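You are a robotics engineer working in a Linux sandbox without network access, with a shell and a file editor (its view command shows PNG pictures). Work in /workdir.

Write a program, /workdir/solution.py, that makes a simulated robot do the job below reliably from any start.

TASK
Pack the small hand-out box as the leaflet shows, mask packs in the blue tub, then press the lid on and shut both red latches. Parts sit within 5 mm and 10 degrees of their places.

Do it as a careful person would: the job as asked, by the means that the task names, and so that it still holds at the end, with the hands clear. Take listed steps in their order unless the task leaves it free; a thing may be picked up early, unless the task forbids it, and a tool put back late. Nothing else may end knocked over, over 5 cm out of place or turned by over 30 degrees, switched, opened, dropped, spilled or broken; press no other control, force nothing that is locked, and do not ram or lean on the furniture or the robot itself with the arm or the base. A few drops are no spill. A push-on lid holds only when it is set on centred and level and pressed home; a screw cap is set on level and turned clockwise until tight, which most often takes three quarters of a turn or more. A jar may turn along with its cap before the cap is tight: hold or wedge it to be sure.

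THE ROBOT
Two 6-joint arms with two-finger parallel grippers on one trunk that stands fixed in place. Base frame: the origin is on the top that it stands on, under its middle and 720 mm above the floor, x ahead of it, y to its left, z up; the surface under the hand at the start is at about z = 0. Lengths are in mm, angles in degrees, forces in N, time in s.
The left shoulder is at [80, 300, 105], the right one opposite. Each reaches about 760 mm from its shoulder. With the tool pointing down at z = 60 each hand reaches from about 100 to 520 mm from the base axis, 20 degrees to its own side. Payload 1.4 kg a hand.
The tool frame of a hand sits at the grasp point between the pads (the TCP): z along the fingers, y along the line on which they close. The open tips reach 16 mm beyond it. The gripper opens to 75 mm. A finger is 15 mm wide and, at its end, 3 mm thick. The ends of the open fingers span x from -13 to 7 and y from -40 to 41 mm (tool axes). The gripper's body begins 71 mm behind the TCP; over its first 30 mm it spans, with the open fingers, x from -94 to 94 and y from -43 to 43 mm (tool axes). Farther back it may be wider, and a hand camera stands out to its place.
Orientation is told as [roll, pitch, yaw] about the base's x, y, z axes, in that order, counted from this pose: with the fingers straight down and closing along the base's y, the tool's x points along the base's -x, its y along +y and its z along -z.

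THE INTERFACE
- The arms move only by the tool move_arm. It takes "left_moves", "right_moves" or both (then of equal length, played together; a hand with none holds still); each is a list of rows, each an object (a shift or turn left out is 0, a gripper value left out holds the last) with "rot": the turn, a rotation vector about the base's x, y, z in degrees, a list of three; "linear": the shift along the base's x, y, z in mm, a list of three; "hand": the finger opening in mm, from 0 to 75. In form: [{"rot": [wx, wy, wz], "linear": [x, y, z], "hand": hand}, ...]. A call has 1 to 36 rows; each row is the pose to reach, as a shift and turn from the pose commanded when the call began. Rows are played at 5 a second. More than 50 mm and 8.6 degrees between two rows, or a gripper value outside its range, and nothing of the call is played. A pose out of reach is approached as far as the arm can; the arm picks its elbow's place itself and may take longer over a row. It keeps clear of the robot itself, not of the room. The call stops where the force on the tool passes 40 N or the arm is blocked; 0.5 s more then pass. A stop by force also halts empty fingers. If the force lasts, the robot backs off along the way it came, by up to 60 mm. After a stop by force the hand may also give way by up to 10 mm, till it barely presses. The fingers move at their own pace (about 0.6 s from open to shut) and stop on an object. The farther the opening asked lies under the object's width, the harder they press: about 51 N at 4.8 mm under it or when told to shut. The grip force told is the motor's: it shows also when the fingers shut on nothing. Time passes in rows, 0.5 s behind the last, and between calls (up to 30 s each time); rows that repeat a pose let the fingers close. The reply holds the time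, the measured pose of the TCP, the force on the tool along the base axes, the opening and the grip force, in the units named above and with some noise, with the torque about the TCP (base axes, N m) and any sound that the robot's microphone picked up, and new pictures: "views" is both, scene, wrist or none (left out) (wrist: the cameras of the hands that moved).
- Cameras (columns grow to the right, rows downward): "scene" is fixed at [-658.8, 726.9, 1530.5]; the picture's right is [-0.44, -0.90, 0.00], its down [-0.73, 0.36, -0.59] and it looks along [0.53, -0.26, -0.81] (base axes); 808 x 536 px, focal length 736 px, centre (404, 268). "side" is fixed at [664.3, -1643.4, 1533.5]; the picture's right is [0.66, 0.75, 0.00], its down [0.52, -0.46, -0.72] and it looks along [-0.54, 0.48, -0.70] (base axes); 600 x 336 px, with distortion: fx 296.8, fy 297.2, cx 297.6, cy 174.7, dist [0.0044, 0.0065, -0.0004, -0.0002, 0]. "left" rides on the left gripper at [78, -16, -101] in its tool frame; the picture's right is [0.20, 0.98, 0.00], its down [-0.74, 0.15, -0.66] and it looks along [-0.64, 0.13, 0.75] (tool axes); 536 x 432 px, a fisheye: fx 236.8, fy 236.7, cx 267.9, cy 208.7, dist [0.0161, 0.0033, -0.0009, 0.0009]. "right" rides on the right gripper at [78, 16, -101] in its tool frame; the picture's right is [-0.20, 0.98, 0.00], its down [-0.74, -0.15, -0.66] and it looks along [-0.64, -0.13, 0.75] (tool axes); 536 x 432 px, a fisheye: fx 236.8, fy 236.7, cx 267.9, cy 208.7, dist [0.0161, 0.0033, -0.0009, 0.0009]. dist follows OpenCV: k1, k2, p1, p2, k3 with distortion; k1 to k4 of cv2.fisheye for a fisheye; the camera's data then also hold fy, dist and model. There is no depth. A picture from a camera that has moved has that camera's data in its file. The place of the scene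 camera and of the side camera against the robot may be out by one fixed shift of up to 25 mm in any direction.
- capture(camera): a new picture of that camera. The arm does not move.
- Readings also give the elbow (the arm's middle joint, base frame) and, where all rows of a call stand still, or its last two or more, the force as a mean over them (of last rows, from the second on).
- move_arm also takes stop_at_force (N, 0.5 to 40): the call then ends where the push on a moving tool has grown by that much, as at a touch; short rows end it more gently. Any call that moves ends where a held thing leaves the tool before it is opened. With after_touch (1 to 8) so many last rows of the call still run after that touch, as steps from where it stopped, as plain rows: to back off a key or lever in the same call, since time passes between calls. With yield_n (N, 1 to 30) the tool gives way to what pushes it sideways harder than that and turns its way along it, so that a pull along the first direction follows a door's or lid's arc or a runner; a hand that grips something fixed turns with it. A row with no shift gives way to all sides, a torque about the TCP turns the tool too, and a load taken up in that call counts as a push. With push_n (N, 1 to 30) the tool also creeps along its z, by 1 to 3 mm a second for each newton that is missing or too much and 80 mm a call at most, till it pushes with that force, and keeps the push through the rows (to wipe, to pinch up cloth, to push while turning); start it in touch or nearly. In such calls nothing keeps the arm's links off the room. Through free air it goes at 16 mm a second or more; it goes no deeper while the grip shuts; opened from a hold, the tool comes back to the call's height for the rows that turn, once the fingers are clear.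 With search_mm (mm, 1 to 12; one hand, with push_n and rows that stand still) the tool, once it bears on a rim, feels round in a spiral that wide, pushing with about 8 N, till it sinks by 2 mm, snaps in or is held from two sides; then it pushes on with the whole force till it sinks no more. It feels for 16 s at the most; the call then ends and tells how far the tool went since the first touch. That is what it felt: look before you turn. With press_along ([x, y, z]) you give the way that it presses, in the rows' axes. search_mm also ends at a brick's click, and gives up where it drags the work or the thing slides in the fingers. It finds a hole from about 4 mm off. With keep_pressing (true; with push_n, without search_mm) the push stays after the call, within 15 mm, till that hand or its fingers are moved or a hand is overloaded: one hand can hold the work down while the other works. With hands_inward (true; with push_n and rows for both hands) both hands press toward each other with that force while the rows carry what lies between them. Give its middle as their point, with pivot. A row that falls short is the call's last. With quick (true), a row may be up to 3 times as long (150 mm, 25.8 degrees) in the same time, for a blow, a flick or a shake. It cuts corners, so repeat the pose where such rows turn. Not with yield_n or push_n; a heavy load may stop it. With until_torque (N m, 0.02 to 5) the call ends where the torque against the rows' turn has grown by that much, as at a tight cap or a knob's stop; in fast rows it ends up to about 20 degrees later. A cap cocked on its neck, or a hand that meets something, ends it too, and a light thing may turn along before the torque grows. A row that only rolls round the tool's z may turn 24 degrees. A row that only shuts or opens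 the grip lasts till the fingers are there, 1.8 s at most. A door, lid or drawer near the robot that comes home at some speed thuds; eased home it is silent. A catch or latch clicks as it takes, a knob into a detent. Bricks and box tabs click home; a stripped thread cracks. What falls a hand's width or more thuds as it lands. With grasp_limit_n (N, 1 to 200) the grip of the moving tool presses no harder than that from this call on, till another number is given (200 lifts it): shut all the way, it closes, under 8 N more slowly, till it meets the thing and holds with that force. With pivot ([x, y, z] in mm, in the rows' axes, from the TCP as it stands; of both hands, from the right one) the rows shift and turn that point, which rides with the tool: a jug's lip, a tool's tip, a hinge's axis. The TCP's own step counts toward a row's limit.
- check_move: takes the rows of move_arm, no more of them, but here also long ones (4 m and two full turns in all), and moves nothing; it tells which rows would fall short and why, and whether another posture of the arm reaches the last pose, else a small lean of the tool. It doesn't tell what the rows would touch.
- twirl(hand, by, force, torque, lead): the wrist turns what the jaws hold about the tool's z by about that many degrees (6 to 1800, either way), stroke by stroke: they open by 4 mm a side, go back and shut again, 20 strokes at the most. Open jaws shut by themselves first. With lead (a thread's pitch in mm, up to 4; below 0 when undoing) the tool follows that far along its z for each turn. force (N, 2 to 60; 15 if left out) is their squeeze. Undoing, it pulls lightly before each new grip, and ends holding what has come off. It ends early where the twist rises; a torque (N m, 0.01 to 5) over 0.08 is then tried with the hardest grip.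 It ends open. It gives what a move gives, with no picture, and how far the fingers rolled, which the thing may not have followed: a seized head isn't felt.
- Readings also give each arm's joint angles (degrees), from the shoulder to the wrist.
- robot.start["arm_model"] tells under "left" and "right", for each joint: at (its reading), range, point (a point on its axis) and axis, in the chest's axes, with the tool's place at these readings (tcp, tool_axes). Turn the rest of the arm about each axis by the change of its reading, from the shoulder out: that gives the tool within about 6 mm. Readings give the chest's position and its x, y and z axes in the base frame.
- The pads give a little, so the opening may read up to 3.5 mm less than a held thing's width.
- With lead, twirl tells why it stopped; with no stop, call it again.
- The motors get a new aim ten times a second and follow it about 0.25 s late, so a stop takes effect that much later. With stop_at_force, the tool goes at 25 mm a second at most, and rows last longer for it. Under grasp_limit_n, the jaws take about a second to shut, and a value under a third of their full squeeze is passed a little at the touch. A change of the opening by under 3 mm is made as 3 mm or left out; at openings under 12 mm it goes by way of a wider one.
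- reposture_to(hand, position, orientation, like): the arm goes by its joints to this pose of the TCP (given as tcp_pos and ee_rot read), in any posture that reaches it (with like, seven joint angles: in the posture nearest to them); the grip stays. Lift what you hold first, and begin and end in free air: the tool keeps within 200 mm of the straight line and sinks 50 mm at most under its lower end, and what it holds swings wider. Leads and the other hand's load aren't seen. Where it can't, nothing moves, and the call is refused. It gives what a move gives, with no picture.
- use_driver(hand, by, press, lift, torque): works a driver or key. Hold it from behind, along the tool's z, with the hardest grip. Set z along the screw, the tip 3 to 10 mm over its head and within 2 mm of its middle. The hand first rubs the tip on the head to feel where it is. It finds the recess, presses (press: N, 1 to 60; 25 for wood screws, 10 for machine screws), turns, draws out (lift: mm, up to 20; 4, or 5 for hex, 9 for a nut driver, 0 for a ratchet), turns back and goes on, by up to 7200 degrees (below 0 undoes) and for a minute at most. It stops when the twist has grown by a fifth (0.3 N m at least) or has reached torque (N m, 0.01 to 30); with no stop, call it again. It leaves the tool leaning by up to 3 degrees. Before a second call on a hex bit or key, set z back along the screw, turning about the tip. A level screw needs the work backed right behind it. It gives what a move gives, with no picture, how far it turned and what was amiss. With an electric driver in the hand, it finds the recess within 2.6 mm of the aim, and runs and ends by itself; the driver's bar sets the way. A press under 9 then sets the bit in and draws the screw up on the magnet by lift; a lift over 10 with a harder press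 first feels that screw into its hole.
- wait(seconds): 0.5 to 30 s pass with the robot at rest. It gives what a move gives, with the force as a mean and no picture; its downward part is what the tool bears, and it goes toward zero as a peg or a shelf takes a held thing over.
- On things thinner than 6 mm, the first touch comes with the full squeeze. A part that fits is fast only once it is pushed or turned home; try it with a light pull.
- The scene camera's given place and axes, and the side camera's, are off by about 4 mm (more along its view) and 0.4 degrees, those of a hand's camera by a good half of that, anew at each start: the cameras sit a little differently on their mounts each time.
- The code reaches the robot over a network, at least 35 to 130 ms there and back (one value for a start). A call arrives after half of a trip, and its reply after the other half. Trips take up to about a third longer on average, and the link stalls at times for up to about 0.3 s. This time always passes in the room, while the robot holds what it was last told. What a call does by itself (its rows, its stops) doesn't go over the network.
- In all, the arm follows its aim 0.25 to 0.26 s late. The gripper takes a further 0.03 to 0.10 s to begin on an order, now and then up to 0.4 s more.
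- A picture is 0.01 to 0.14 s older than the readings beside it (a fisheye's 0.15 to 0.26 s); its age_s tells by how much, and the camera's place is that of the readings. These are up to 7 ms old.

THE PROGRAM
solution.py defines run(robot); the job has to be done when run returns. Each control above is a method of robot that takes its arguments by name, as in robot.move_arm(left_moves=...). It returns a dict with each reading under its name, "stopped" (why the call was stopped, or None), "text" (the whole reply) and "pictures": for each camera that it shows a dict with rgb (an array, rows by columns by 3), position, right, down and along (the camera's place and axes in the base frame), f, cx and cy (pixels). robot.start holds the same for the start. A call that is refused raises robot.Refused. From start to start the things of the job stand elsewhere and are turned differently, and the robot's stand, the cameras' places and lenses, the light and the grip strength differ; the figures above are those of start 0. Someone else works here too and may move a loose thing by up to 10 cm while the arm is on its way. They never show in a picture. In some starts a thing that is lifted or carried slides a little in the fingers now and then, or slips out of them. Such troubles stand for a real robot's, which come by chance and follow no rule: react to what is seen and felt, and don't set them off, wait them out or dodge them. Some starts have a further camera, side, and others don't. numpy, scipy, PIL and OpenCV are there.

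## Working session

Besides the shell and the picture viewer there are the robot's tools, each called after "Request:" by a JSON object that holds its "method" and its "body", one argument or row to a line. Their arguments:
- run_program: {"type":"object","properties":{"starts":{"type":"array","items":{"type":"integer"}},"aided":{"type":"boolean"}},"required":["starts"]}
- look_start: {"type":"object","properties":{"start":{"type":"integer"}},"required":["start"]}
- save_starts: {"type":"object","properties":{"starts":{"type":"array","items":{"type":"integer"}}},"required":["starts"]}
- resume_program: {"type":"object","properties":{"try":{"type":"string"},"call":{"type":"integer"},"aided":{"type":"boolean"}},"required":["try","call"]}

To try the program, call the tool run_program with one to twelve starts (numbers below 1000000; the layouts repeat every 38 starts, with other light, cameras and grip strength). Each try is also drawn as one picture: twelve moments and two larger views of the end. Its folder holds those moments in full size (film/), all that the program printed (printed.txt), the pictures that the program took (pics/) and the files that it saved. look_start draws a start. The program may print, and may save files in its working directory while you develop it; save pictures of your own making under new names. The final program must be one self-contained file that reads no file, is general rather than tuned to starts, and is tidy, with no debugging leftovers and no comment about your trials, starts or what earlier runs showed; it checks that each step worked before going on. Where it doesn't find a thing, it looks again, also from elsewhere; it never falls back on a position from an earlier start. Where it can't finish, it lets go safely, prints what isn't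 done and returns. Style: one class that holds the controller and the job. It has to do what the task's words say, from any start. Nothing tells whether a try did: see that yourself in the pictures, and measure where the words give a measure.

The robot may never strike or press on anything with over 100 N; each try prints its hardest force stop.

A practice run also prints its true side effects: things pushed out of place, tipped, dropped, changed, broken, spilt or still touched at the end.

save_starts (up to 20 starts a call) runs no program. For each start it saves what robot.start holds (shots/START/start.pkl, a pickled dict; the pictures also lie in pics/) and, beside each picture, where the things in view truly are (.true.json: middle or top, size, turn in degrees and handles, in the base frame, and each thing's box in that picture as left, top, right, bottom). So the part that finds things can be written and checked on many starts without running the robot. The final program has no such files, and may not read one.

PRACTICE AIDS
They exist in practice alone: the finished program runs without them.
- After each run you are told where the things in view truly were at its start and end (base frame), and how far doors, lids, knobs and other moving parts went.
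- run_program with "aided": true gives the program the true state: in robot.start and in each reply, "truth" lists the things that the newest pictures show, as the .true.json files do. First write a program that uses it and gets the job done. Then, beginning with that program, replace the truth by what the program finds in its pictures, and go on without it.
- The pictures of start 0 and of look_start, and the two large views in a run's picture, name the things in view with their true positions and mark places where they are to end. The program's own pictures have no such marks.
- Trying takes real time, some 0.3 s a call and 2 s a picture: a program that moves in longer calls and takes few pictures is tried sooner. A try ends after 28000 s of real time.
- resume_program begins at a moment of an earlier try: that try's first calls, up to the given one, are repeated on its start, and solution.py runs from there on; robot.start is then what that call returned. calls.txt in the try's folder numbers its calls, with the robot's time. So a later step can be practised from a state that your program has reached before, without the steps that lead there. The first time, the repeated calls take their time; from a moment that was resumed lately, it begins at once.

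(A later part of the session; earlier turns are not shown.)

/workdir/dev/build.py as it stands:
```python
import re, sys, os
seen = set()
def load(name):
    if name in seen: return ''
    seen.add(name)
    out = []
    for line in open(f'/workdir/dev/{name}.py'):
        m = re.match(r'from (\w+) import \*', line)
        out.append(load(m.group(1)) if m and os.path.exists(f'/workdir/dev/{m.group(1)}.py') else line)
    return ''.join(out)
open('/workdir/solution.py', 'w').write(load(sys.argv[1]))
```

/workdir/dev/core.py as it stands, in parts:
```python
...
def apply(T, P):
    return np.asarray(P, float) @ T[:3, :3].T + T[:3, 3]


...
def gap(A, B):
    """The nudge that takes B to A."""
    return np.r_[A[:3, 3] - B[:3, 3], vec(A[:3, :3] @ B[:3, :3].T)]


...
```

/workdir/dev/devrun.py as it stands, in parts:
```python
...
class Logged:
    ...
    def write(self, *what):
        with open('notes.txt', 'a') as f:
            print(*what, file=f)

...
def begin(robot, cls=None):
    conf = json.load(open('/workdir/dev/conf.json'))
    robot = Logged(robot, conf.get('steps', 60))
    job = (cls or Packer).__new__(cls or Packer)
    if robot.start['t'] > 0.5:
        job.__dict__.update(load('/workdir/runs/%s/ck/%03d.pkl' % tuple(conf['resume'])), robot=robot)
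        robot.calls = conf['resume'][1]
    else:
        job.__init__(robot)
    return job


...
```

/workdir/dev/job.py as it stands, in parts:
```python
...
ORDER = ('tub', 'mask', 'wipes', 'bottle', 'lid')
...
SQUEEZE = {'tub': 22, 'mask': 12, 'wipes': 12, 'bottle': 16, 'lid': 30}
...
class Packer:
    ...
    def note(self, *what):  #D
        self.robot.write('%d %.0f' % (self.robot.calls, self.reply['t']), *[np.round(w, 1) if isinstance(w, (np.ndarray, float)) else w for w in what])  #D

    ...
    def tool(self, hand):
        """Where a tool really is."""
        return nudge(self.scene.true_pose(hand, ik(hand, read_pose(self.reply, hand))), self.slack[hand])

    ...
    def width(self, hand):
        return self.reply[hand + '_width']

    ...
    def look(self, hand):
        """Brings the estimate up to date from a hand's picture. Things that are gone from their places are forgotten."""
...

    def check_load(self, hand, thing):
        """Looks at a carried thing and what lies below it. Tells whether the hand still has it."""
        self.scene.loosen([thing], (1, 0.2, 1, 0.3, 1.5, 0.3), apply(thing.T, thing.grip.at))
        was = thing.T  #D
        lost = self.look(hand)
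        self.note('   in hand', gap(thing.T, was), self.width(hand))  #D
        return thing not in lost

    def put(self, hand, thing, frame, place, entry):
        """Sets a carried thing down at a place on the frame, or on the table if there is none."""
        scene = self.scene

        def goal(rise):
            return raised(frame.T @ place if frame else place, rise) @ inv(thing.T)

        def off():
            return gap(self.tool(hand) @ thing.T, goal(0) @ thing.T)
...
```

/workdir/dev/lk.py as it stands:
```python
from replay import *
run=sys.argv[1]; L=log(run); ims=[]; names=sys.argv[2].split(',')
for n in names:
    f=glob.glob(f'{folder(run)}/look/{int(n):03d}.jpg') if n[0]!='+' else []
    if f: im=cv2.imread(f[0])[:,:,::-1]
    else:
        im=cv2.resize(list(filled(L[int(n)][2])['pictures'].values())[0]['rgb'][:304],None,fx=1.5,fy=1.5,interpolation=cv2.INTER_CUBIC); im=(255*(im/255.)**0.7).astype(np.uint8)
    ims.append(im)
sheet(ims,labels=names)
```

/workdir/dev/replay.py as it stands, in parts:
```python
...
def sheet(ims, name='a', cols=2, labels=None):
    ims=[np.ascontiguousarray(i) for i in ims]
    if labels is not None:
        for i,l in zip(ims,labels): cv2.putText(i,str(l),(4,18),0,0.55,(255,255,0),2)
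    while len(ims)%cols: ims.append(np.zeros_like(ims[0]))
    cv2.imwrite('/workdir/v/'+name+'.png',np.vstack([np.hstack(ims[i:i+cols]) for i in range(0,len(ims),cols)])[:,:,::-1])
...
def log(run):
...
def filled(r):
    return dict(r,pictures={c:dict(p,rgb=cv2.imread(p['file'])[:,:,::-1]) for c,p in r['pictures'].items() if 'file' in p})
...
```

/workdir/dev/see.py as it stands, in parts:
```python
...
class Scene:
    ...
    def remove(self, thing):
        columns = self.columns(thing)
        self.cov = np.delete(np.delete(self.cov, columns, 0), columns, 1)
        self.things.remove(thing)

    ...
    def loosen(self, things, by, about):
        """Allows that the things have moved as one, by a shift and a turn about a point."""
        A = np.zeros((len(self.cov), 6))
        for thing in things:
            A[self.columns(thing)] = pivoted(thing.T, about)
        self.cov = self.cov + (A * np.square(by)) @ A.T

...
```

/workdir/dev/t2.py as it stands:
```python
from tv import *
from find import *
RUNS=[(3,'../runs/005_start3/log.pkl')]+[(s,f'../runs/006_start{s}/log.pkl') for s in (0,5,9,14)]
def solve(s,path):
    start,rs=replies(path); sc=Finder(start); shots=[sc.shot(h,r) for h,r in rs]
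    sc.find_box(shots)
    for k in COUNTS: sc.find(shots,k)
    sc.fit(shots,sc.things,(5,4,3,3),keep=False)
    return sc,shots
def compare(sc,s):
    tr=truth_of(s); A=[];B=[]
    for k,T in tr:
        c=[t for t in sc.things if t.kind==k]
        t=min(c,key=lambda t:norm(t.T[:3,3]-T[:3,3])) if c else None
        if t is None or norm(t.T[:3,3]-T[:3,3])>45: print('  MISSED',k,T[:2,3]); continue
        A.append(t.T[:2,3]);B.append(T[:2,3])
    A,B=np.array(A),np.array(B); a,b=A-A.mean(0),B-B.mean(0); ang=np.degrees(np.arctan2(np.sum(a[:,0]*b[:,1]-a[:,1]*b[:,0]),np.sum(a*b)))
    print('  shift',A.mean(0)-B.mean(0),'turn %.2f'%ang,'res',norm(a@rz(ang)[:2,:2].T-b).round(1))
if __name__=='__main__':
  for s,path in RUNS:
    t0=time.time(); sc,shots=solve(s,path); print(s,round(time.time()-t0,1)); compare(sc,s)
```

```bash
cd /workdir/dev; python3 - <<'E'
import re
s=open('job.py').read()
old=s[s.index("    def check_load"):s.index("    def put(")]
new='''    def holds(self, hand, thing):
        """Whether the fingers still have a thing. If not, it is to be looked for."""
        if self.width(hand) > 0.45 * thing.grip.thickness:
            return True
        self.last_seen[thing.kind] = self.tool(hand)[:3, 3]
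        self.scene.remove(thing)
        return False

    def check_load(self, hand, thing):
        """Looks at a carried thing and what lies below it. Tells whether the hand still has it."""
        if not self.holds(hand, thing):
            return False
        was = thing.T  #D
        shot = self.shot(hand)
        slid = self.scene.slid(shot, thing)
        if not slid:
            self.scene.loosen([thing], (1, 0.2, 1, 0.3, 1.5, 0.3), apply(thing.T, thing.grip.at))
        self.look(hand)
        self.note('   in hand', gap(thing.T, was), self.width(hand), 'SLID' * slid)  #D
        return True

'''
s=s.replace(old,new)
open('job.py','w').write(s)
s=open('devrun.py').read()
s=s.replace("    robot = Logged(robot, conf.get('steps', 60))\n","    robot = Logged(robot, conf.get('steps', 60))\n    global ORDER\n    ORDER = conf.get('order', ORDER)\n    SQUEEZE.update(conf.get('squeeze', {}))\n")
open('devrun.py','w').write(s)
E
echo '{"steps": 2, "order": ["lid"]}' > conf.json; python3 build.py devrun; time python3 t2.py
```

```text
3 15.9
  shift [ 3.11 -4.56] turn 0.09 res [0.4 0.4 0.2 0.6 0.9 0.5 0.7 0.6 0.4 0.6 0.6 1.2 0.2 0.5 0.4 0.3]
0 12.2
  MISSED mask [181. 653.]
  shift [2.37 2.29] turn -0.24 res [0.4 0.4 0.8 0.1 0.5 0.6 0.5 0.4 0.4 0.4 0.5 0.5 0.1 0.3 0.7]
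5 10.3
  shift [1.57 2.04] turn -0.04 res [0.2 1.6 0.8 0.5 1.2 0.8 0.5 0.5 0.9 1.1 2.2 0.2 1.2 2.  0.9 1.2]
9 11.7
  shift [7.55 2.69] turn -0.19 res [0.6 0.9 2.1 0.5 0.  0.2 0.7 0.2 0.2 0.8 0.9 0.7 0.6 0.4 1.3 1. ]
14 9.8
  MISSED mask [200. 795.]
  MISSED mask [145. 683.]
  shift [ 6.91 -2.2 ] turn 0.42 res [0.7 0.7 0.8 0.2 0.4 0.8 0.6 0.7 0.6 1.  0.2 1.  2.7 0.6]
real	1m0.577s
user	1m30.886s
sys	0m1.874s
```

Request:
{"method": "run_program", "body": {
  "starts": [0,6],
  "aided": true
}}

```text
start 0: the program ran to its end; ended at 155 s after 59 calls; force stops 0; side effects: none; picture: runs/010_start0/film.png
truly, at the start (base frame, mm): hand-out box middle [235.0, 209.0, 38.0], turned 91.0 degrees; mask tub middle [532.0, 252.0, 22.0], turned 92.0 degrees; face mask pack middle [592.0, 389.0, 28.0], turned -2.0 degrees; pocket wipes pack middle [162.0, -212.0, 28.0], turned -28.0 degrees; pocket gel bottle middle [430.0, -328.0, 33.0], turned 161.0 degrees; face mask pack middle [332.0, 448.0, 28.0], turned -6.0 degrees; pocket wipes pack middle [241.0, -81.0, 28.0], turned -72.0 degrees; pocket gel bottle middle [430.0, 100.0, 33.0], turned 90.0 degrees; face mask pack middle [181.0, 653.0, 28.0], turned -45.0 degrees; pocket wipes pack middle [491.0, -178.0, 28.0], turned 170.0 degrees; pocket gel bottle middle [409.0, 36.0, 33.0], turned -73.0 degrees; face mask pack middle [114.0, 417.0, 28.0], turned -8.0 degrees; pocket wipes pack middle [344.0, -54.0, 28.0], turned 138.0 degrees; pocket gel bottle middle [561.0, 135.0, 33.0], turned -133.0 degrees; face mask pack middle [234.0, 460.0, 28.0], turned 85.0 degrees; pocket wipes pack middle [311.0, -344.0, 28.0], turned -70.0 degrees
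truly, at the end (base frame, mm): hand-out box middle [245.0, 208.0, 38.0], turned 92.0 degrees; mask tub middle [532.0, 252.0, 22.0], turned 92.0 degrees; face mask pack middle [592.0, 389.0, 28.0], turned -2.0 degrees; pocket wipes pack middle [162.0, -212.0, 28.0], turned -28.0 degrees; pocket gel bottle middle [430.0, -328.0, 33.0], turned 161.0 degrees; face mask pack middle [332.0, 448.0, 28.0], turned -6.0 degrees; pocket wipes pack middle [241.0, -81.0, 28.0], turned -72.0 degrees; pocket gel bottle middle [430.0, 100.0, 33.0], turned 90.0 degrees; face mask pack middle [181.0, 653.0, 28.0], turned -45.0 degrees; pocket wipes pack middle [491.0, -178.0, 28.0], turned 170.0 degrees; pocket gel bottle middle [409.0, 36.0, 33.0], turned -73.0 degrees; face mask pack middle [114.0, 417.0, 28.0], turned -8.0 degrees; pocket wipes pack middle [344.0, -54.0, 28.0], turned 138.0 degrees; pocket gel bottle middle [561.0, 135.0, 33.0], turned -133.0 degrees; face mask pack middle [234.0, 460.0, 28.0], turned 85.0 degrees; pocket wipes pack middle [311.0, -344.0, 28.0], turned -70.0 degrees

start 6: the program ran to its end; ended at 107 s after 31 calls; force stops 0; side effects: none; picture: runs/010_start6/film.png
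truly, at the start (base frame, mm): hand-out box middle [302.0, 112.0, 38.0], turned -87.0 degrees; mask tub middle [630.0, 115.0, 22.0], turned 159.0 degrees; face mask pack middle [303.0, 334.0, 28.0], turned 20.0 degrees; pocket wipes pack middle [249.0, -115.0, 28.0], turned 143.0 degrees; pocket gel bottle middle [420.0, -368.0, 33.0], turned 66.0 degrees; face mask pack middle [300.0, 390.0, 28.0], turned 3.0 degrees; pocket wipes pack middle [482.0, -272.0, 28.0], turned -92.0 degrees; pocket gel bottle middle [419.0, -121.0, 33.0], turned 120.0 degrees; face mask pack middle [277.0, 452.0, 28.0], turned 4.0 degrees; pocket wipes pack middle [311.0, -212.0, 28.0], turned 143.0 degrees; pocket gel bottle middle [505.0, -153.0, 33.0], turned 66.0 degrees; face mask pack middle [329.0, 522.0, 28.0], turned 0.0 degrees; pocket wipes pack middle [433.0, -447.0, 28.0], turned -130.0 degrees; pocket gel bottle middle [408.0, -180.0, 33.0], turned 7.0 degrees; face mask pack middle [234.0, 585.0, 28.0], turned -23.0 degrees; pocket wipes pack middle [298.0, -377.0, 28.0], turned -107.0 degrees
truly, at the end (base frame, mm): hand-out box middle [302.0, 112.0, 38.0], turned -87.0 degrees; mask tub middle [630.0, 115.0, 22.0], turned 159.0 degrees; face mask pack middle [303.0, 334.0, 28.0], turned 20.0 degrees; pocket wipes pack middle [249.0, -115.0, 28.0], turned 143.0 degrees; pocket gel bottle middle [420.0, -368.0, 33.0], turned 66.0 degrees; face mask pack middle [300.0, 390.0, 28.0], turned 3.0 degrees; pocket wipes pack middle [482.0, -272.0, 28.0], turned -92.0 degrees; pocket gel bottle middle [419.0, -121.0, 33.0], turned 120.0 degrees; face mask pack middle [277.0, 452.0, 28.0], turned 4.0 degrees; pocket wipes pack middle [311.0, -212.0, 28.0], turned 143.0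 degrees; pocket gel bottle middle [505.0, -153.0, 33.0], turned 66.0 degrees; face mask pack middle [329.0, 522.0, 28.0], turned 0.0 degrees; pocket wipes pack middle [433.0, -447.0, 28.0], turned -130.0 degrees; pocket gel bottle middle [408.0, -180.0, 33.0], turned 7.0 degrees; face mask pack middle [234.0, 585.0, 28.0], turned -23.0 degrees; pocket wipes pack middle [298.0, -377.0, 28.0], turned -107.0 degrees
```

```bash
cd /workdir/runs; tail -n +2 010_start6/notes.txt | cut -c1-200; echo; tail -n +2 010_start0/notes.txt | cut -c1-200; ls 010_start6/film; cat 010_start6/printed.txt
```

```text
19 67 ==== lid left 5.6 lean 24 at [ 0.  0. 31.] [611.2 468.9] -> [531.2 468.9   0.9] drag
21 89 look [-0.   0.   0.1 -0.   0.   0. ] li0.85/383 
22 91 look [ 0.   0.1  0.1 -0.   0.  -0. ] li0.85/396 
22 91    over [-1.7  0.4 -4.9 -0.2  1.1 -0.3]
23 93    line [-0.6  0.8 -0.7  0.2 -0.  -0. ]
24 95 stop stopped in row 6 (left hand): the force on the tool changed by as much as w [-6.2  0.4  6.3  0.3  0.6 -0.3] [5.7, 4.1, -0.5]
24 95    at [-2.7 -0.6 10.5  0.2 -0.5 -0. ]
25 96    at [-4.4 -1.3  3.7 -0.1  0.3 -0.1]
26 97    at [ 1.9  0.3 -0.   0.1 -0.1 -0.2]

19 67 ==== lid left 4.1 lean 0 at [ 0.  0. 31.] [614.4 593.6] -> [ 0. -0. 70.] 
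21 87 look [-0. -0.  0. -0. -0. -0.] li0.78/413 
22 90 look [-0.1 -0.   0.   0.  -0.   0. ] li0.73/538 
22 90    over [-5.7 -1.5 -6.7 -0.7  1.1  0.7]
23 91    line [-0.8  0.   2.2  0.2  0.1  0.1]
24 93 stop stopped in row 6 (left hand): the force on the tool changed by as much as w [-2.9  0.4  4.2 -0.2  1.1  0.8] [-4.9, -2.3, -1.7]
24 93    at [ 0.1  0.2  6.2  0.2  0.2 -0. ]
25 94    at [-3.6 -1.7 -1.7 -0.4  1.1  0. ]
26 95    at [-1.3  0.8 -2.8  0.   0.3  0.1]
27 96 grip 17.7 28.9
28 102 look [ 0.  -0.  -0.1 -0.  -0.   0. ] tu0.33/52 li*0.64/566 wi0.47/43 wi0.50/41 LOSTLOSTLOST
28 102    in hand [-0.5  0.  -0.5  0.5  0.2 -0.2] 17.7 
29 104 look [ 0.  -0.1 -0.   0.  -0.  -0. ] tu0.31/47 li*0.63/567 wi0.40/44 wi0.45/40 LOSTLOST
29 104    in hand [-0.8 -0.   0.7 -0.   0.   0. ] 17.7 
29 104    over [ 4.3  2.  22.3  2.4 -1.8  0.3]
30 107    line [ 1.5  0.6 -0.6  0.5 -0.9 -0.3]
31 109    line [ 0.6  0.2 -1.   0.2 -0.4 -0.2]
32 110    in [-2.3 -4.3  8.  -1.2  0.5 -0.3]
33 111 stop stopped in row 3 (left hand): the force on the tool changed by as much as w [ 1.9 -4.9 11.5  0.3 -2.  -0.6] [-3.1, -0.5, -0.1]
33 111    short [-1.3 -5.   7.  -1.6  0.4 -0.3]
34 112 stop stopped in row 3 (left hand): the force on the tool changed by as much as w [ 2.9 -6.9 11.2 -0.2 -2.3 -1. ] [-1.5, 1.8, -1.9]
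34 112    down [-1.1 -6.3  7.1 -1.6  0.3 -0.6]
35 114 look [ 0. -0.  0.  0.  0. -0.] tu0.32/44 li*0.70/566 wi0.31/44 wi0.43/37 bo0.60/29 LOST
35 114    in hand [-0.7  0.3  0.6 -0.2 -0.6  0.4] 17.7 
35 114    over [ 3.5 -0.8 20.9  1.4 -2.4 -0.5]
36 117    line [ 3.3  2.1  0.3  1.2 -0.8  0.3]
37 118    line [ 1.5  1.   0.1  0.4 -0.5 -0.2]
38 119    line [ 0.3 -0.2  0.3 -0.1 -0.4 -0.4]
39 120    in [-1.7 -3.6  7.4 -1.1  0.4 -0.2]
40 121 stop stopped in row 3 (left hand): the force on the tool changed by as much as w [ 5.1 -4.8 12.   0.8 -3.4 -1.2] [-2.8, 0.5, -0.6]
40 121    short [-1.6 -4.7  6.7 -1.6  0.3 -0.3]
41 122 stop stopped in row 3 (left hand): the force on the tool changed by as much as w [ 4.9 -6.6 11.4  0.3 -3.7 -1.4] [0.7, 2.6, 0.0]
41 122    down [-1.8 -5.6  6.8 -1.6  0.  -0.4]
42 124 look [ 0.  -0.   0.1 -0.   0.   0. ] li*0.69/562 wi0.45/37 bo0.59/31 LOSTLOSTLOST
42 124    in hand [-1.8 -0.1  1.6  0.1 -0.6  0. ] 17.7 
42 124    over [ 6.7 -3.4 22.4  1.7 -3.3 -0.7]
43 127    line [ 4.1  3.2 -0.2  1.5 -0.4  0.4]
44 128    line [ 1.8  0.8  0.4  0.4 -0.9 -0.4]
45 129    line [ 0.6 -1.3 -0.  -0.2 -0.5 -0.5]
46 130    line [ 0.9 -0.3  0.8 -0.3 -0.2 -0.1]
47 131    in [-1.6 -3.4  6.8 -1.2  0.2 -0. ]
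48 132 stop stopped in row 2 (left hand): the force on the tool changed by as much as w [ 9.1 -6.1 13.1  1.2 -5.3 -1.6] [-2.9, -0.2, 0.7]
48 132    short [-1.3 -4.1  6.9 -1.4 -0.1 -0.1]
49 134 stop stopped in row 3 (left hand): the force on the tool changed by as much as w [ 9.2 -8.1 13.5  0.9 -5.7 -2.2] [-1.8, 1.6, -1.1]
49 134    down [-1.4 -5.5  7.1 -1.4 -0.2 -0.6]
50 136 look [ 0. -0. -0.  0.  0. -0.] li*0.68/552 wi0.41/35 bo0.58/31 LOST
50 136    in hand [-2.2 -0.2  1.8  0.2 -0.8 -0.1] 17.7 
50 136    over [10.7 -5.9 24.1  1.7 -4.3 -1.8]
51 139    line [ 4.2  2.9  0.6  1.4 -1.   0.6]
52 140    line [ 1.9  0.7 -0.3  0.4 -0.8 -0.2]
53 141    line [ 1.  -0.1 -0.1 -0.1 -0.3 -0.4]
54 142    in [-1.9 -4.   7.5 -1.3  0.1 -0.5]
55 143 stop stopped in row 3 (left hand): the force on the tool changed by as much as w [13.2 -8.  14.6  1.1 -6.7 -2.5] [-2.5, -0.9, -0.2]
55 143    short [-0.8 -4.7  6.6 -1.7 -0.1 -0.2]
56 144 stop stopped in row 3 (left hand): the force on the tool changed by as much as w [ 14.3 -10.4  14.    0.7  -7.2  -2.7] [-1.0, 1.6, -1.3]
56 144    down [-0.7 -6.6  6.9 -1.7 -0.3 -0.7]
58 150 look [-0.  -0.   0.1 -0.  -0.  -0. ]  LOSTLOST
00_0s.png
01_8s.png
02_21s.png
03_28s.png
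04_37s.png
05_43s.png
06_57s.png
07_64s.png
08_84s.png
09_91s.png
10_102s.png
11_107s.png
```

View /workdir/runs/010_start6/film.png

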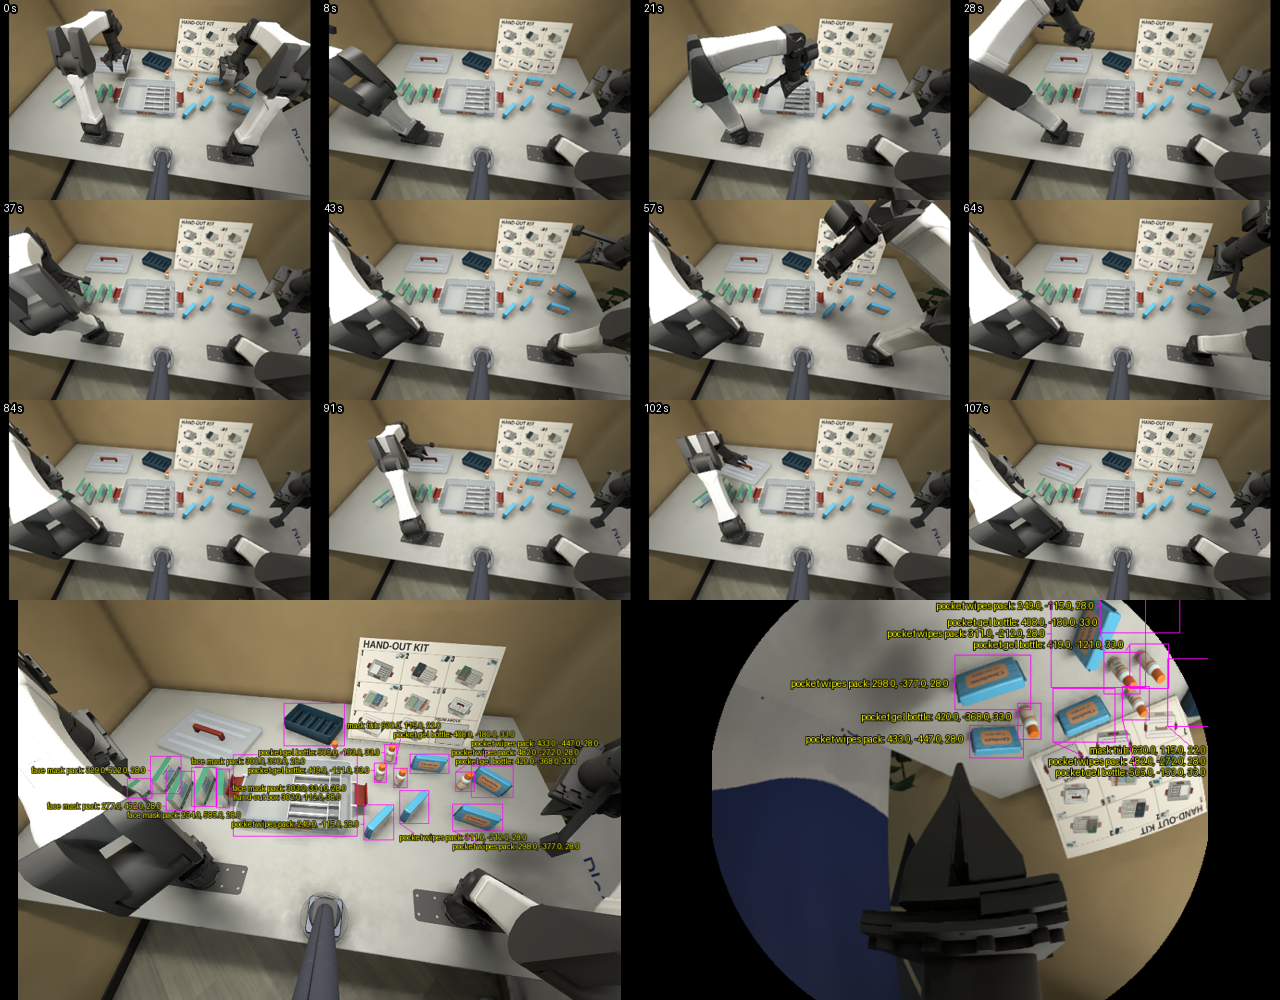

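```bash
cd /workdir/dev; python3 lk.py 010_start0 28,29,+29,58,+58,+50
```

```text
(no output)
```

View /workdir/v/a.png

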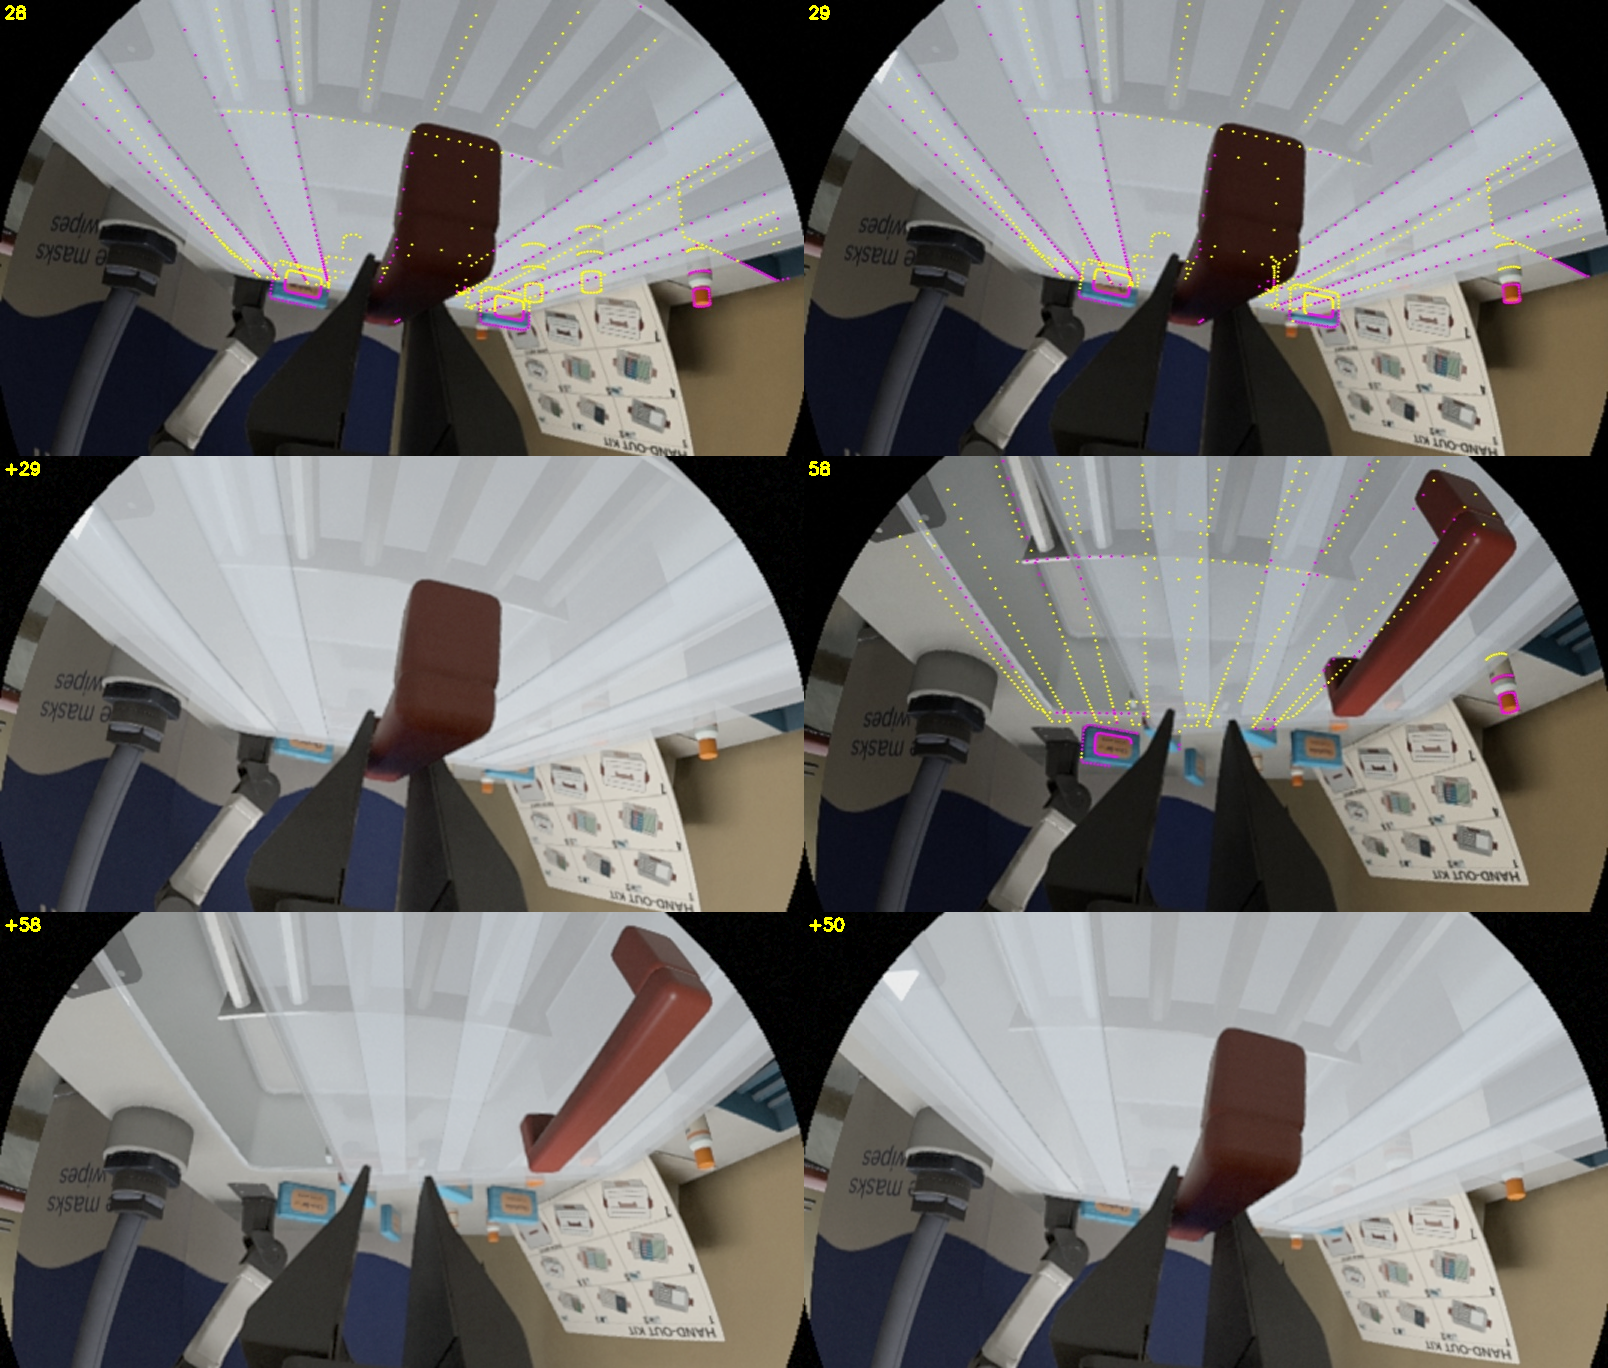

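```bash
cd /workdir/dev; ls ../runs/010_start0/film; python3 - <<'E'
from replay import *
L=log('010_start0')
for n in range(54,60):
    name,kw,r=L[n]; print(n,r['t'],r['left_tcp_pos'],r['left_ee_rot'],r['left_width'],r['left_gripper_force'],r['left_ft_force'],len(kw.get('left_moves',[])), np.round(kw['left_moves'][-1]['linear']))
fs=sorted(glob.glob('/workdir/runs/010_start0/film/*.png'))
ims=[cv2.imread(f)[:,:,::-1] for f in fs[-4:]]
print(ims[0].shape)
sheet(ims)
E
```

```text
00_0s.png
01_14s.png
02_28s.png
03_43s.png
04_56s.png
05_83s.png
06_90s.png
07_102s.png
08_114s.png
09_128s.png
10_143s.png
11_155s.png
54 142.0 [234.8, 210.7, 108.6] [2.9, -41.7, -93.1] 17.7 30.1 [1.6, 1.8, 5.5] 2 [-1.  0. -8.]
55 143.2 [235.8, 210.2, 107.7] [3.3, -42.1, -93.1] 17.7 29.6 [-2.5, -0.9, -0.2] 3 [  2.   3. -11.]
56 144.4 [235.9, 208.3, 108.0] [3.5, -42.1, -93.7] 17.7 29.7 [-1.0, 1.6, -1.3] 4 [  1.   4. -10.]
57 145.4 [235.1, 209.3, 107.2] [3.1, -41.2, -93.4] 20.7 0.1 [0.6, 1.5, -2.0] 2 [0. 0. 0.]
58 149.6 [249.6, 207.6, 145.2] [10.8, -36.2, -100.2] 20.7 0.0 [1.8, 1.9, 1.6] 18 [14. -5. 38.]
59 155.0 [171.8, 420.6, 235.3] [7.7, -23.1, 40.2] 20.7 0.1 [0.4, 0.2, -1.4] 22 [-81. 215.  91.]
(400, 640, 3)
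```

View /workdir/v/a.png

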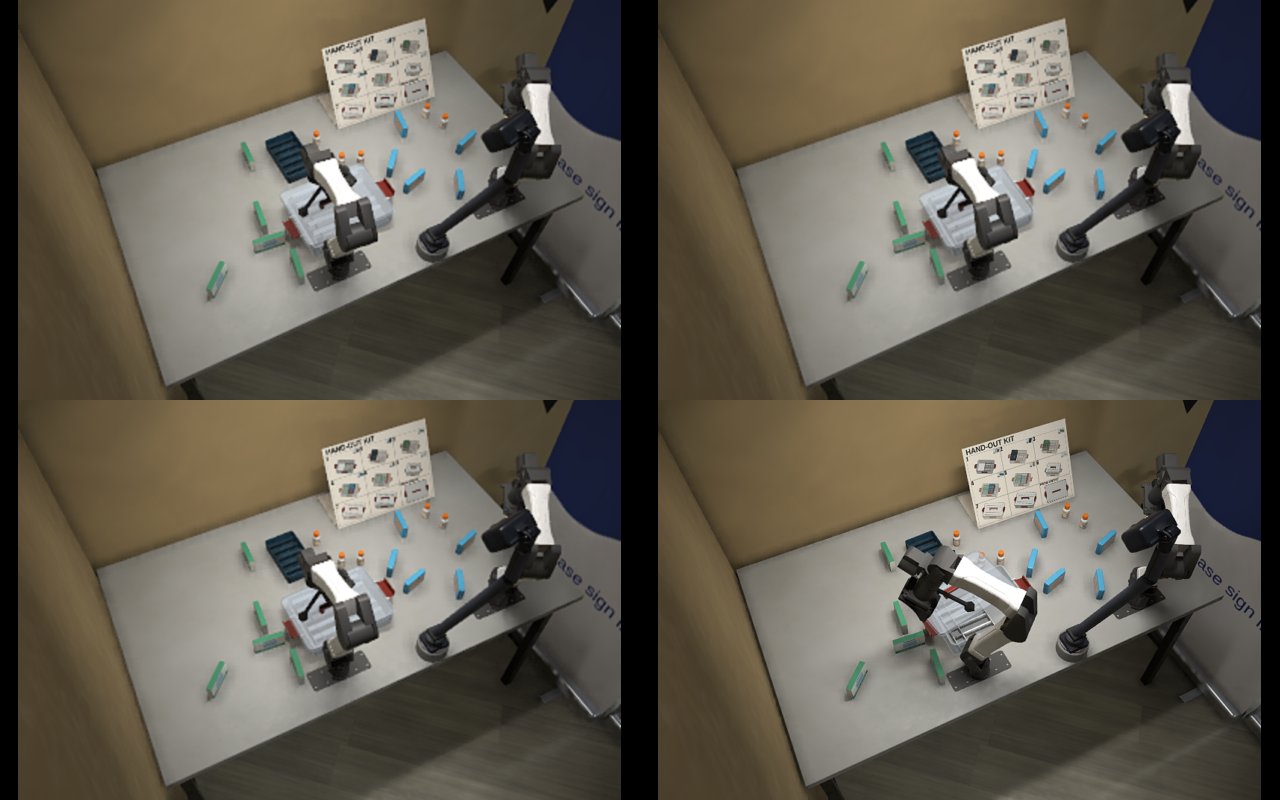

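```bash
cd /workdir/dev; python3 - <<'E'
from replay import *
ims=[]
for run,n in (('010_start0',21),('010_start6',21)):
    L=log(run)
    im=list(filled(L[n][2])['pictures'].values())[0]['rgb'][:300]
    im=cv2.resize(im,None,fx=3,fy=3,interpolation=cv2.INTER_CUBIC).astype(float)
    lo,hi=np.percentile(im.mean(2)[im.mean(2)>60],[15,99.7])
    ims.append(np.clip((im-lo*0.8)/(hi-lo*0.8)*255,0,255).astype(np.uint8)[:750])
sheet(ims,cols=1)
E
```

```text
(no output)
```

View /workdir/v/a.png

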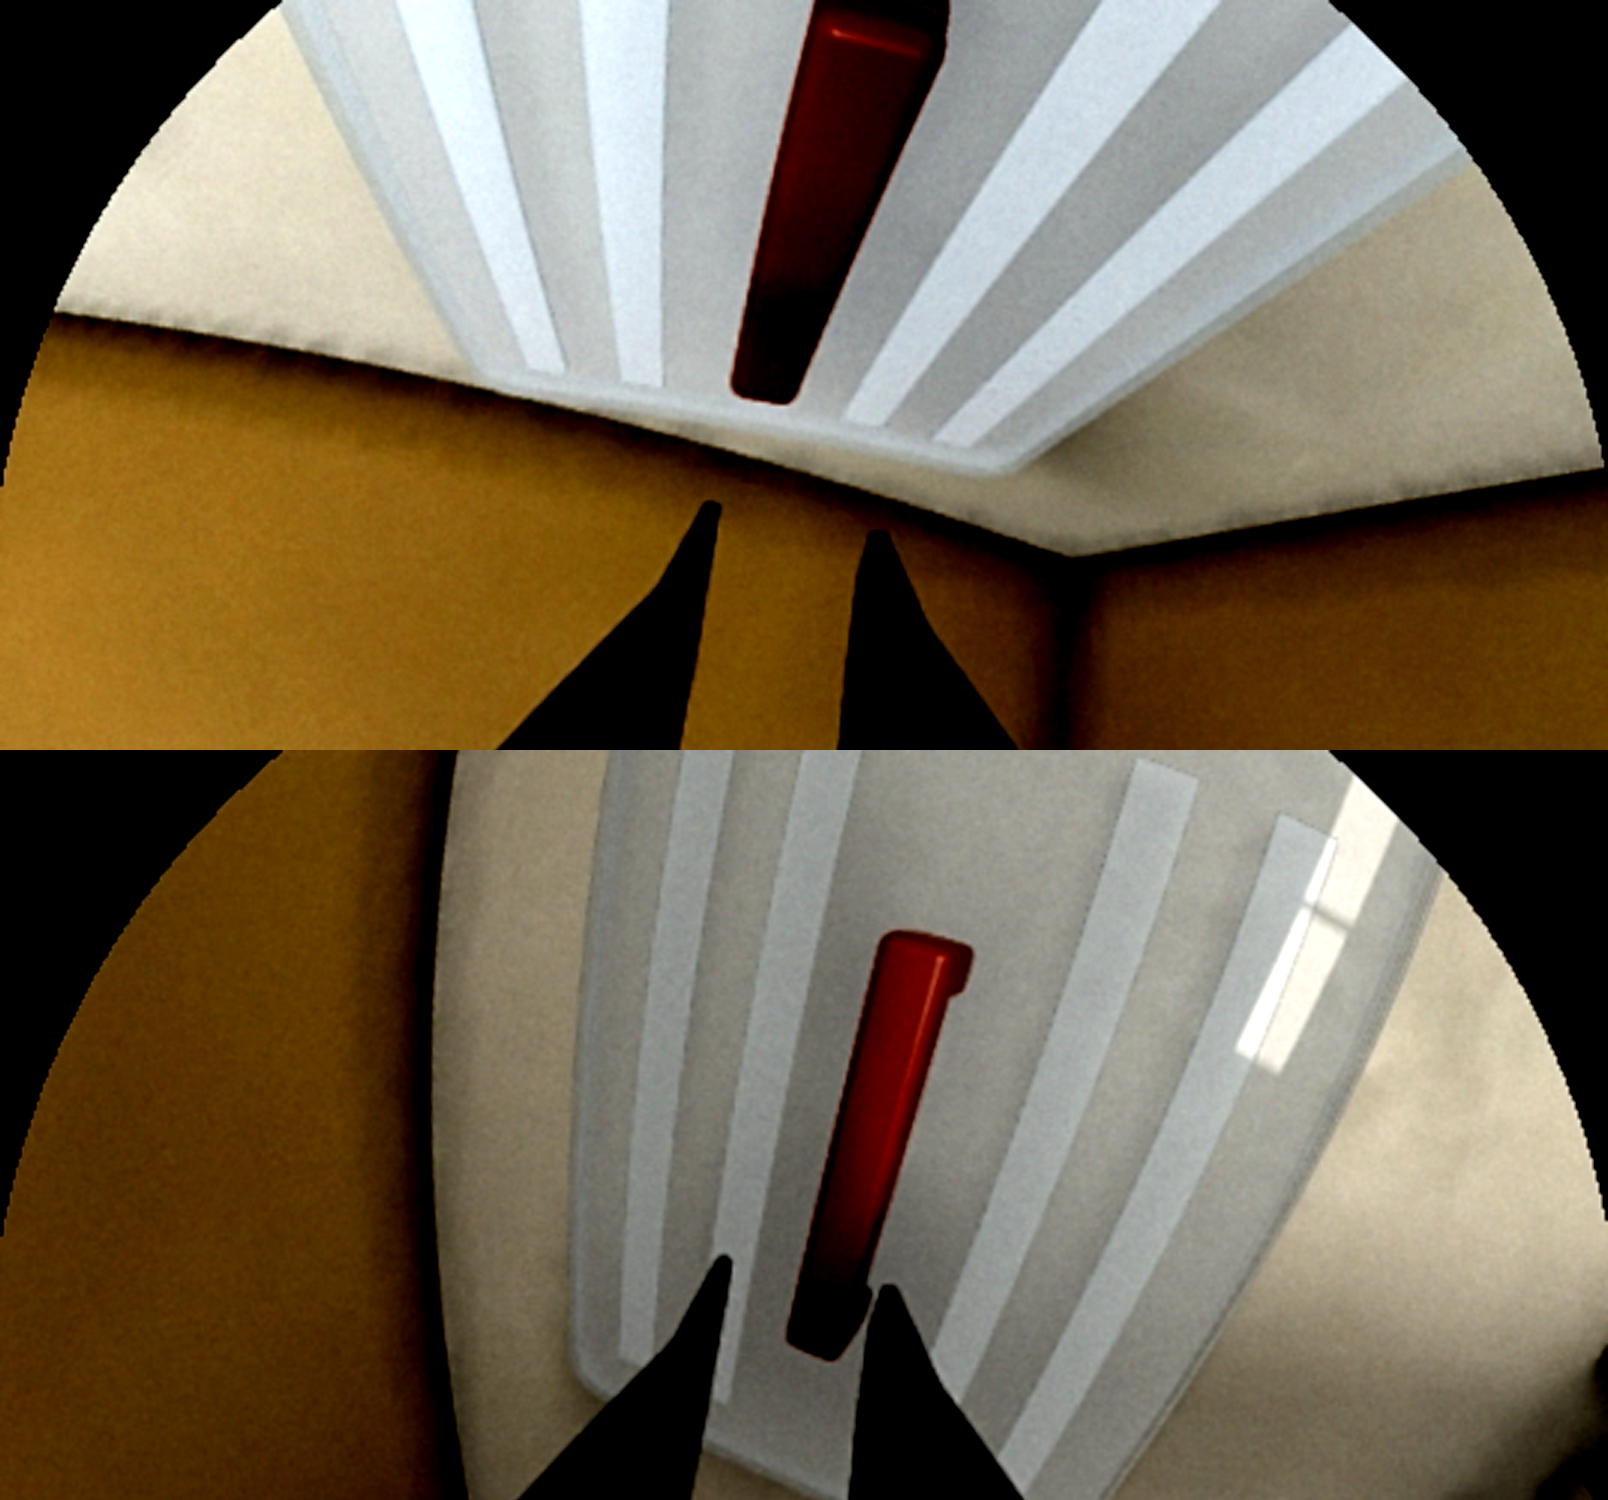

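```bash
cd /workdir/dev; cat gfit.py; cat tv.py
```

```text
from t2 import *
import shapes
def pinned(s,path):
    sc,shots=solve(s,path)
    for k,T in truth_of(s):
        c=[t for t in sc.things if t.kind==k]
        t=min(c,key=lambda t:norm(t.T[:3,3]-T[:3,3])) if c else None
        if t is None or norm(t.T[:3,3]-T[:3,3])>45: continue
        t.goal=T
    pins=[t for t in sc.things if hasattr(t,'goal')]
    A=np.array([t.T[:2,3] for t in pins]);B=np.array([t.goal[:2,3] for t in pins])
    d=np.r_[B.mean(0)-A.mean(0),0]
    for h in SIDE: sc.errors[h]=sc.errors[h]+np.r_[np.zeros(6),d,np.zeros(NA-9)]
    for t in sc.things: t.T=nudge(t.T,np.r_[d,0,0,0])
    for t in pins: t.T=t.goal; sc.doubt(t,[.35,.35,.05,.05,.05,.35],True)
    for h in SIDE:
        f=sc.add('fingers',np.eye(4),[.01]*6); f.holder=h
    return sc,shots
def vis(sc,sh): return [t for t in sc.things if t.kind!='fingers' or sh.width<1]
def gstep(data,G,names,sig):
    M0=marks(G); D={}
    for n in names:
        G2=dict(G); G2[n]+=0.1; M1=marks(G2)
        D[n]={k:[(b[2]-a[2])*10 for a,b in zip(M0[k],M1[k])] for k in M0}
    m=len(names); HH=np.diag(np.array(sig,float)**-2); gg=np.zeros(m)
    for sc,shots in data:
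        for t in sc.things: t.marks=M0[t.kind]
        use=[sh for sh in shots if sh.width<1] or shots
        th=vis(sc,use[0])
        sc.fit(use,th,(4,3),keep=False)
        n=len(sc.cov); N=n+6*len(use); H=np.zeros((N+m,N+m)); H[:n,:n]=np.linalg.inv(sc.cov); H[n:N,n:N]=np.diag(np.tile(SLACK,len(use))**-2); g=np.zeros(N+m)
        for i,sh in enumerate(use):
            e=sc.measure(sh,th,4); J=sc.jacobian(sh,e); JG=np.zeros((len(J),m))
            for o in np.unique(e['owner']):
                t=sc.things[o]; R=sc.place(t,sh)[:3,:3]
                for mk in np.unique(e['mark'][e['owner']==o]):
                    k=np.flatnonzero((e['owner']==o)&(e['mark']==mk)); a,b,f=e['abf'][k].T; a=a.astype(int);b=b.astype(int)
                    for j,nm in enumerate(names):
                        dV=D[nm][t.kind][mk]
                        if np.any(dV): JG[k,j]=np.sum(((dV[a]*(1-f[:,None])+dV[b]*f[:,None])@R.T)*e['across'][k],1)*e['scale'][k]
            J=np.hstack([J,JG]); w=e['clarity']/(1+(e['off']/1.8)**2)**2/1.3**2; k=np.r_[:n,n+6*i+np.arange(6),N+np.arange(m)]
            H[np.ix_(k,k)]+=J.T@(J*w[:,None]); g[N:]+=JG.T@(w*e['off'])
        S=H[N:,N:]-H[N:,:N]@np.linalg.solve(H[:N,:N],H[:N,N:]); HH+=0.5*S+0.5*H[N:,N:]; gg+=g[N:]
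    st=np.linalg.solve(HH,gg)
    for n,d in zip(names,st): G[n]=round(float(G[n]+d),2)
    return np.sqrt(np.diag(np.linalg.inv(HH)))
if __name__=='__main__':
    import io,contextlib
    with contextlib.redirect_stdout(io.StringIO()): data=[pinned(*r) for r in RUNS]
    for sc,shots in data:
        for sh in shots: sh.patches=None
    names='br ma mb mc md me mf wa wb wc ba bb wl ww wr wh capr capz bh mw ml'.split()
    G0=dict(G)
    for it in range(7): sd=gstep(data,G,names,[2]*len(names))
    print(', '.join(f'{n} {G0[n]}->{G[n]:.1f}' for n in names))
    for sc,shots in data:
        print({k:np.round(np.mean([sc.support(shots,t)[0] for t in sc.things if t.kind==k]),2) for k in MARKS})
        for h in SIDE: print('  ',sc.errors[h][:20],sc.errors[h][20:]*100)
    pickle.dump(G,open('G.pkl','wb'))
    sc,shots=data[0]; sheet([show(sc,shots[i],1.7,vis(sc,shots[i])) for i in (13,26,27,28)],'a',2)
from see import *
import pickle, json, glob, time, sys
np.set_printoptions(precision=2,suppress=True,linewidth=200)
KIND={'hand-out box':'box','mask tub':'tub','face mask pack':'mask','pocket wipes pack':'wipes','pocket gel bottle':'bottle'}
def truth_of(s):
    seen={}
    for f in glob.glob(f'/workdir/shots/{s%38}/pics/*.true.json'):
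        for t in json.load(open(f))['things']: seen[(t['name'],tuple(t['centre']))]=t
    return [(KIND[t['name']],flat(*t['centre'][:2],t['yaw'])) for t in seen.values()]
def sheet(ims, name, cols=3, labels=None):
    ims=[np.ascontiguousarray(i) for i in ims]
    if labels is not None:
        for i,l in zip(ims,labels): cv2.putText(i,str(l),(4,18),0,0.55,(255,255,0),2)
    while len(ims)%cols: ims.append(np.zeros_like(ims[0]))
    cv2.imwrite('/workdir/v/'+name+'.png',np.vstack([np.hstack(ims[i:i+cols]) for i in range(0,len(ims),cols)])[:,:,::-1])
def big(rgb,k=2): return cv2.resize(rgb,None,fx=k,fy=k,interpolation=cv2.INTER_CUBIC if k>1 else cv2.INTER_AREA)
def show(sc,shot,k=1.0,things=None):
    im=big(shot.rgb,k); e=sc.measure(shot,sc.things if things is None else things,3)
    for z,o,c in zip(e['uv'],e['off'],e['clarity']):
        cv2.circle(im,tuple(np.round(((z+.5)*k-.5)*16).astype(int)),12,(255,0,255) if c>0.3 and abs(o)<1.5 else (255,255,0),-1,cv2.LINE_AA,4)
    return im
def replies(path):
    log=pickle.load(open(path,'rb'))
    return log[0]['r'],[(e['hand'],e['r']) for e in log[1:] if e['hand'] in e['r']['pictures']]
def ortho(shot,F,u,v,o,ur,vr,k=3,grid=20,g=1.0,src=None):
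    U,V=np.meshgrid(np.arange(ur[0],ur[1],1/k),np.arange(vr[1],vr[0],-1/k))
    P=np.array(o)+U[...,None]*np.array(u)+V[...,None]*np.array(v)
    uv=shot.project(apply(F,P)).astype(np.float32); im=cv2.remap(shot.rgb if src is None else src,uv[...,0],uv[...,1],cv2.INTER_CUBIC)
    im=(255*(im/255.)**g).astype(np.uint8)
    for a in np.arange(np.ceil(ur[0]/grid)*grid,ur[1],grid):
        cv2.putText(im,str(int(a)),(int((a-ur[0])*k)-10,12),0,0.35,(255,255,0),1)
        for b in np.arange(np.ceil(vr[0]/grid)*grid,vr[1],grid):
            cv2.circle(im,(int((a-ur[0])*k),int((vr[1]-b)*k)),1,(0,255,255),-1); cv2.putText(im,str(int(b)),(0,int((vr[1]-b)*k)+4),0,0.35,(255,255,0),1)
    return im
COL={'box':(120,120,120),'tub':(20,60,110),'mask':(40,170,80),'wipes':(60,150,230),'bottle':(240,130,30),'lid':(200,30,30)}
def topview(things,k=0.42,pts=None,label=''):
    im=np.full((int(860*k),int(1560*k),3),245,np.uint8); f=lambda P:np.round(np.c_[830-P[:,1],790-P[:,0]]*k*16).astype(np.int32)
    for kind,T in things:
        for b in SOLIDS[kind]+CLEAR_SOLIDS.get(kind,[]): cv2.polylines(im,[cv2.convexHull(f(apply(T,corners(b))))],True,COL[kind],1,cv2.LINE_AA,4)
    for y in (-300,0,300): cv2.circle(im,tuple(f(np.array([[60*(y!=0),y]]))[0]),int(50*k*16),(0,0,0),1,cv2.LINE_AA,4)
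    for y in (-300,300):
        for r in (450,550): cv2.circle(im,tuple(f(np.array([[60,y]]))[0]),int(r*k*16),(210,210,210),1,cv2.LINE_AA,4)
    if pts is not None:
        for p in f(pts): cv2.circle(im,tuple(p),12,(255,0,255),-1,cv2.LINE_AA,4)
    cv2.putText(im,str(label),(4,18),0,0.6,(0,0,0),2)
    return im
```

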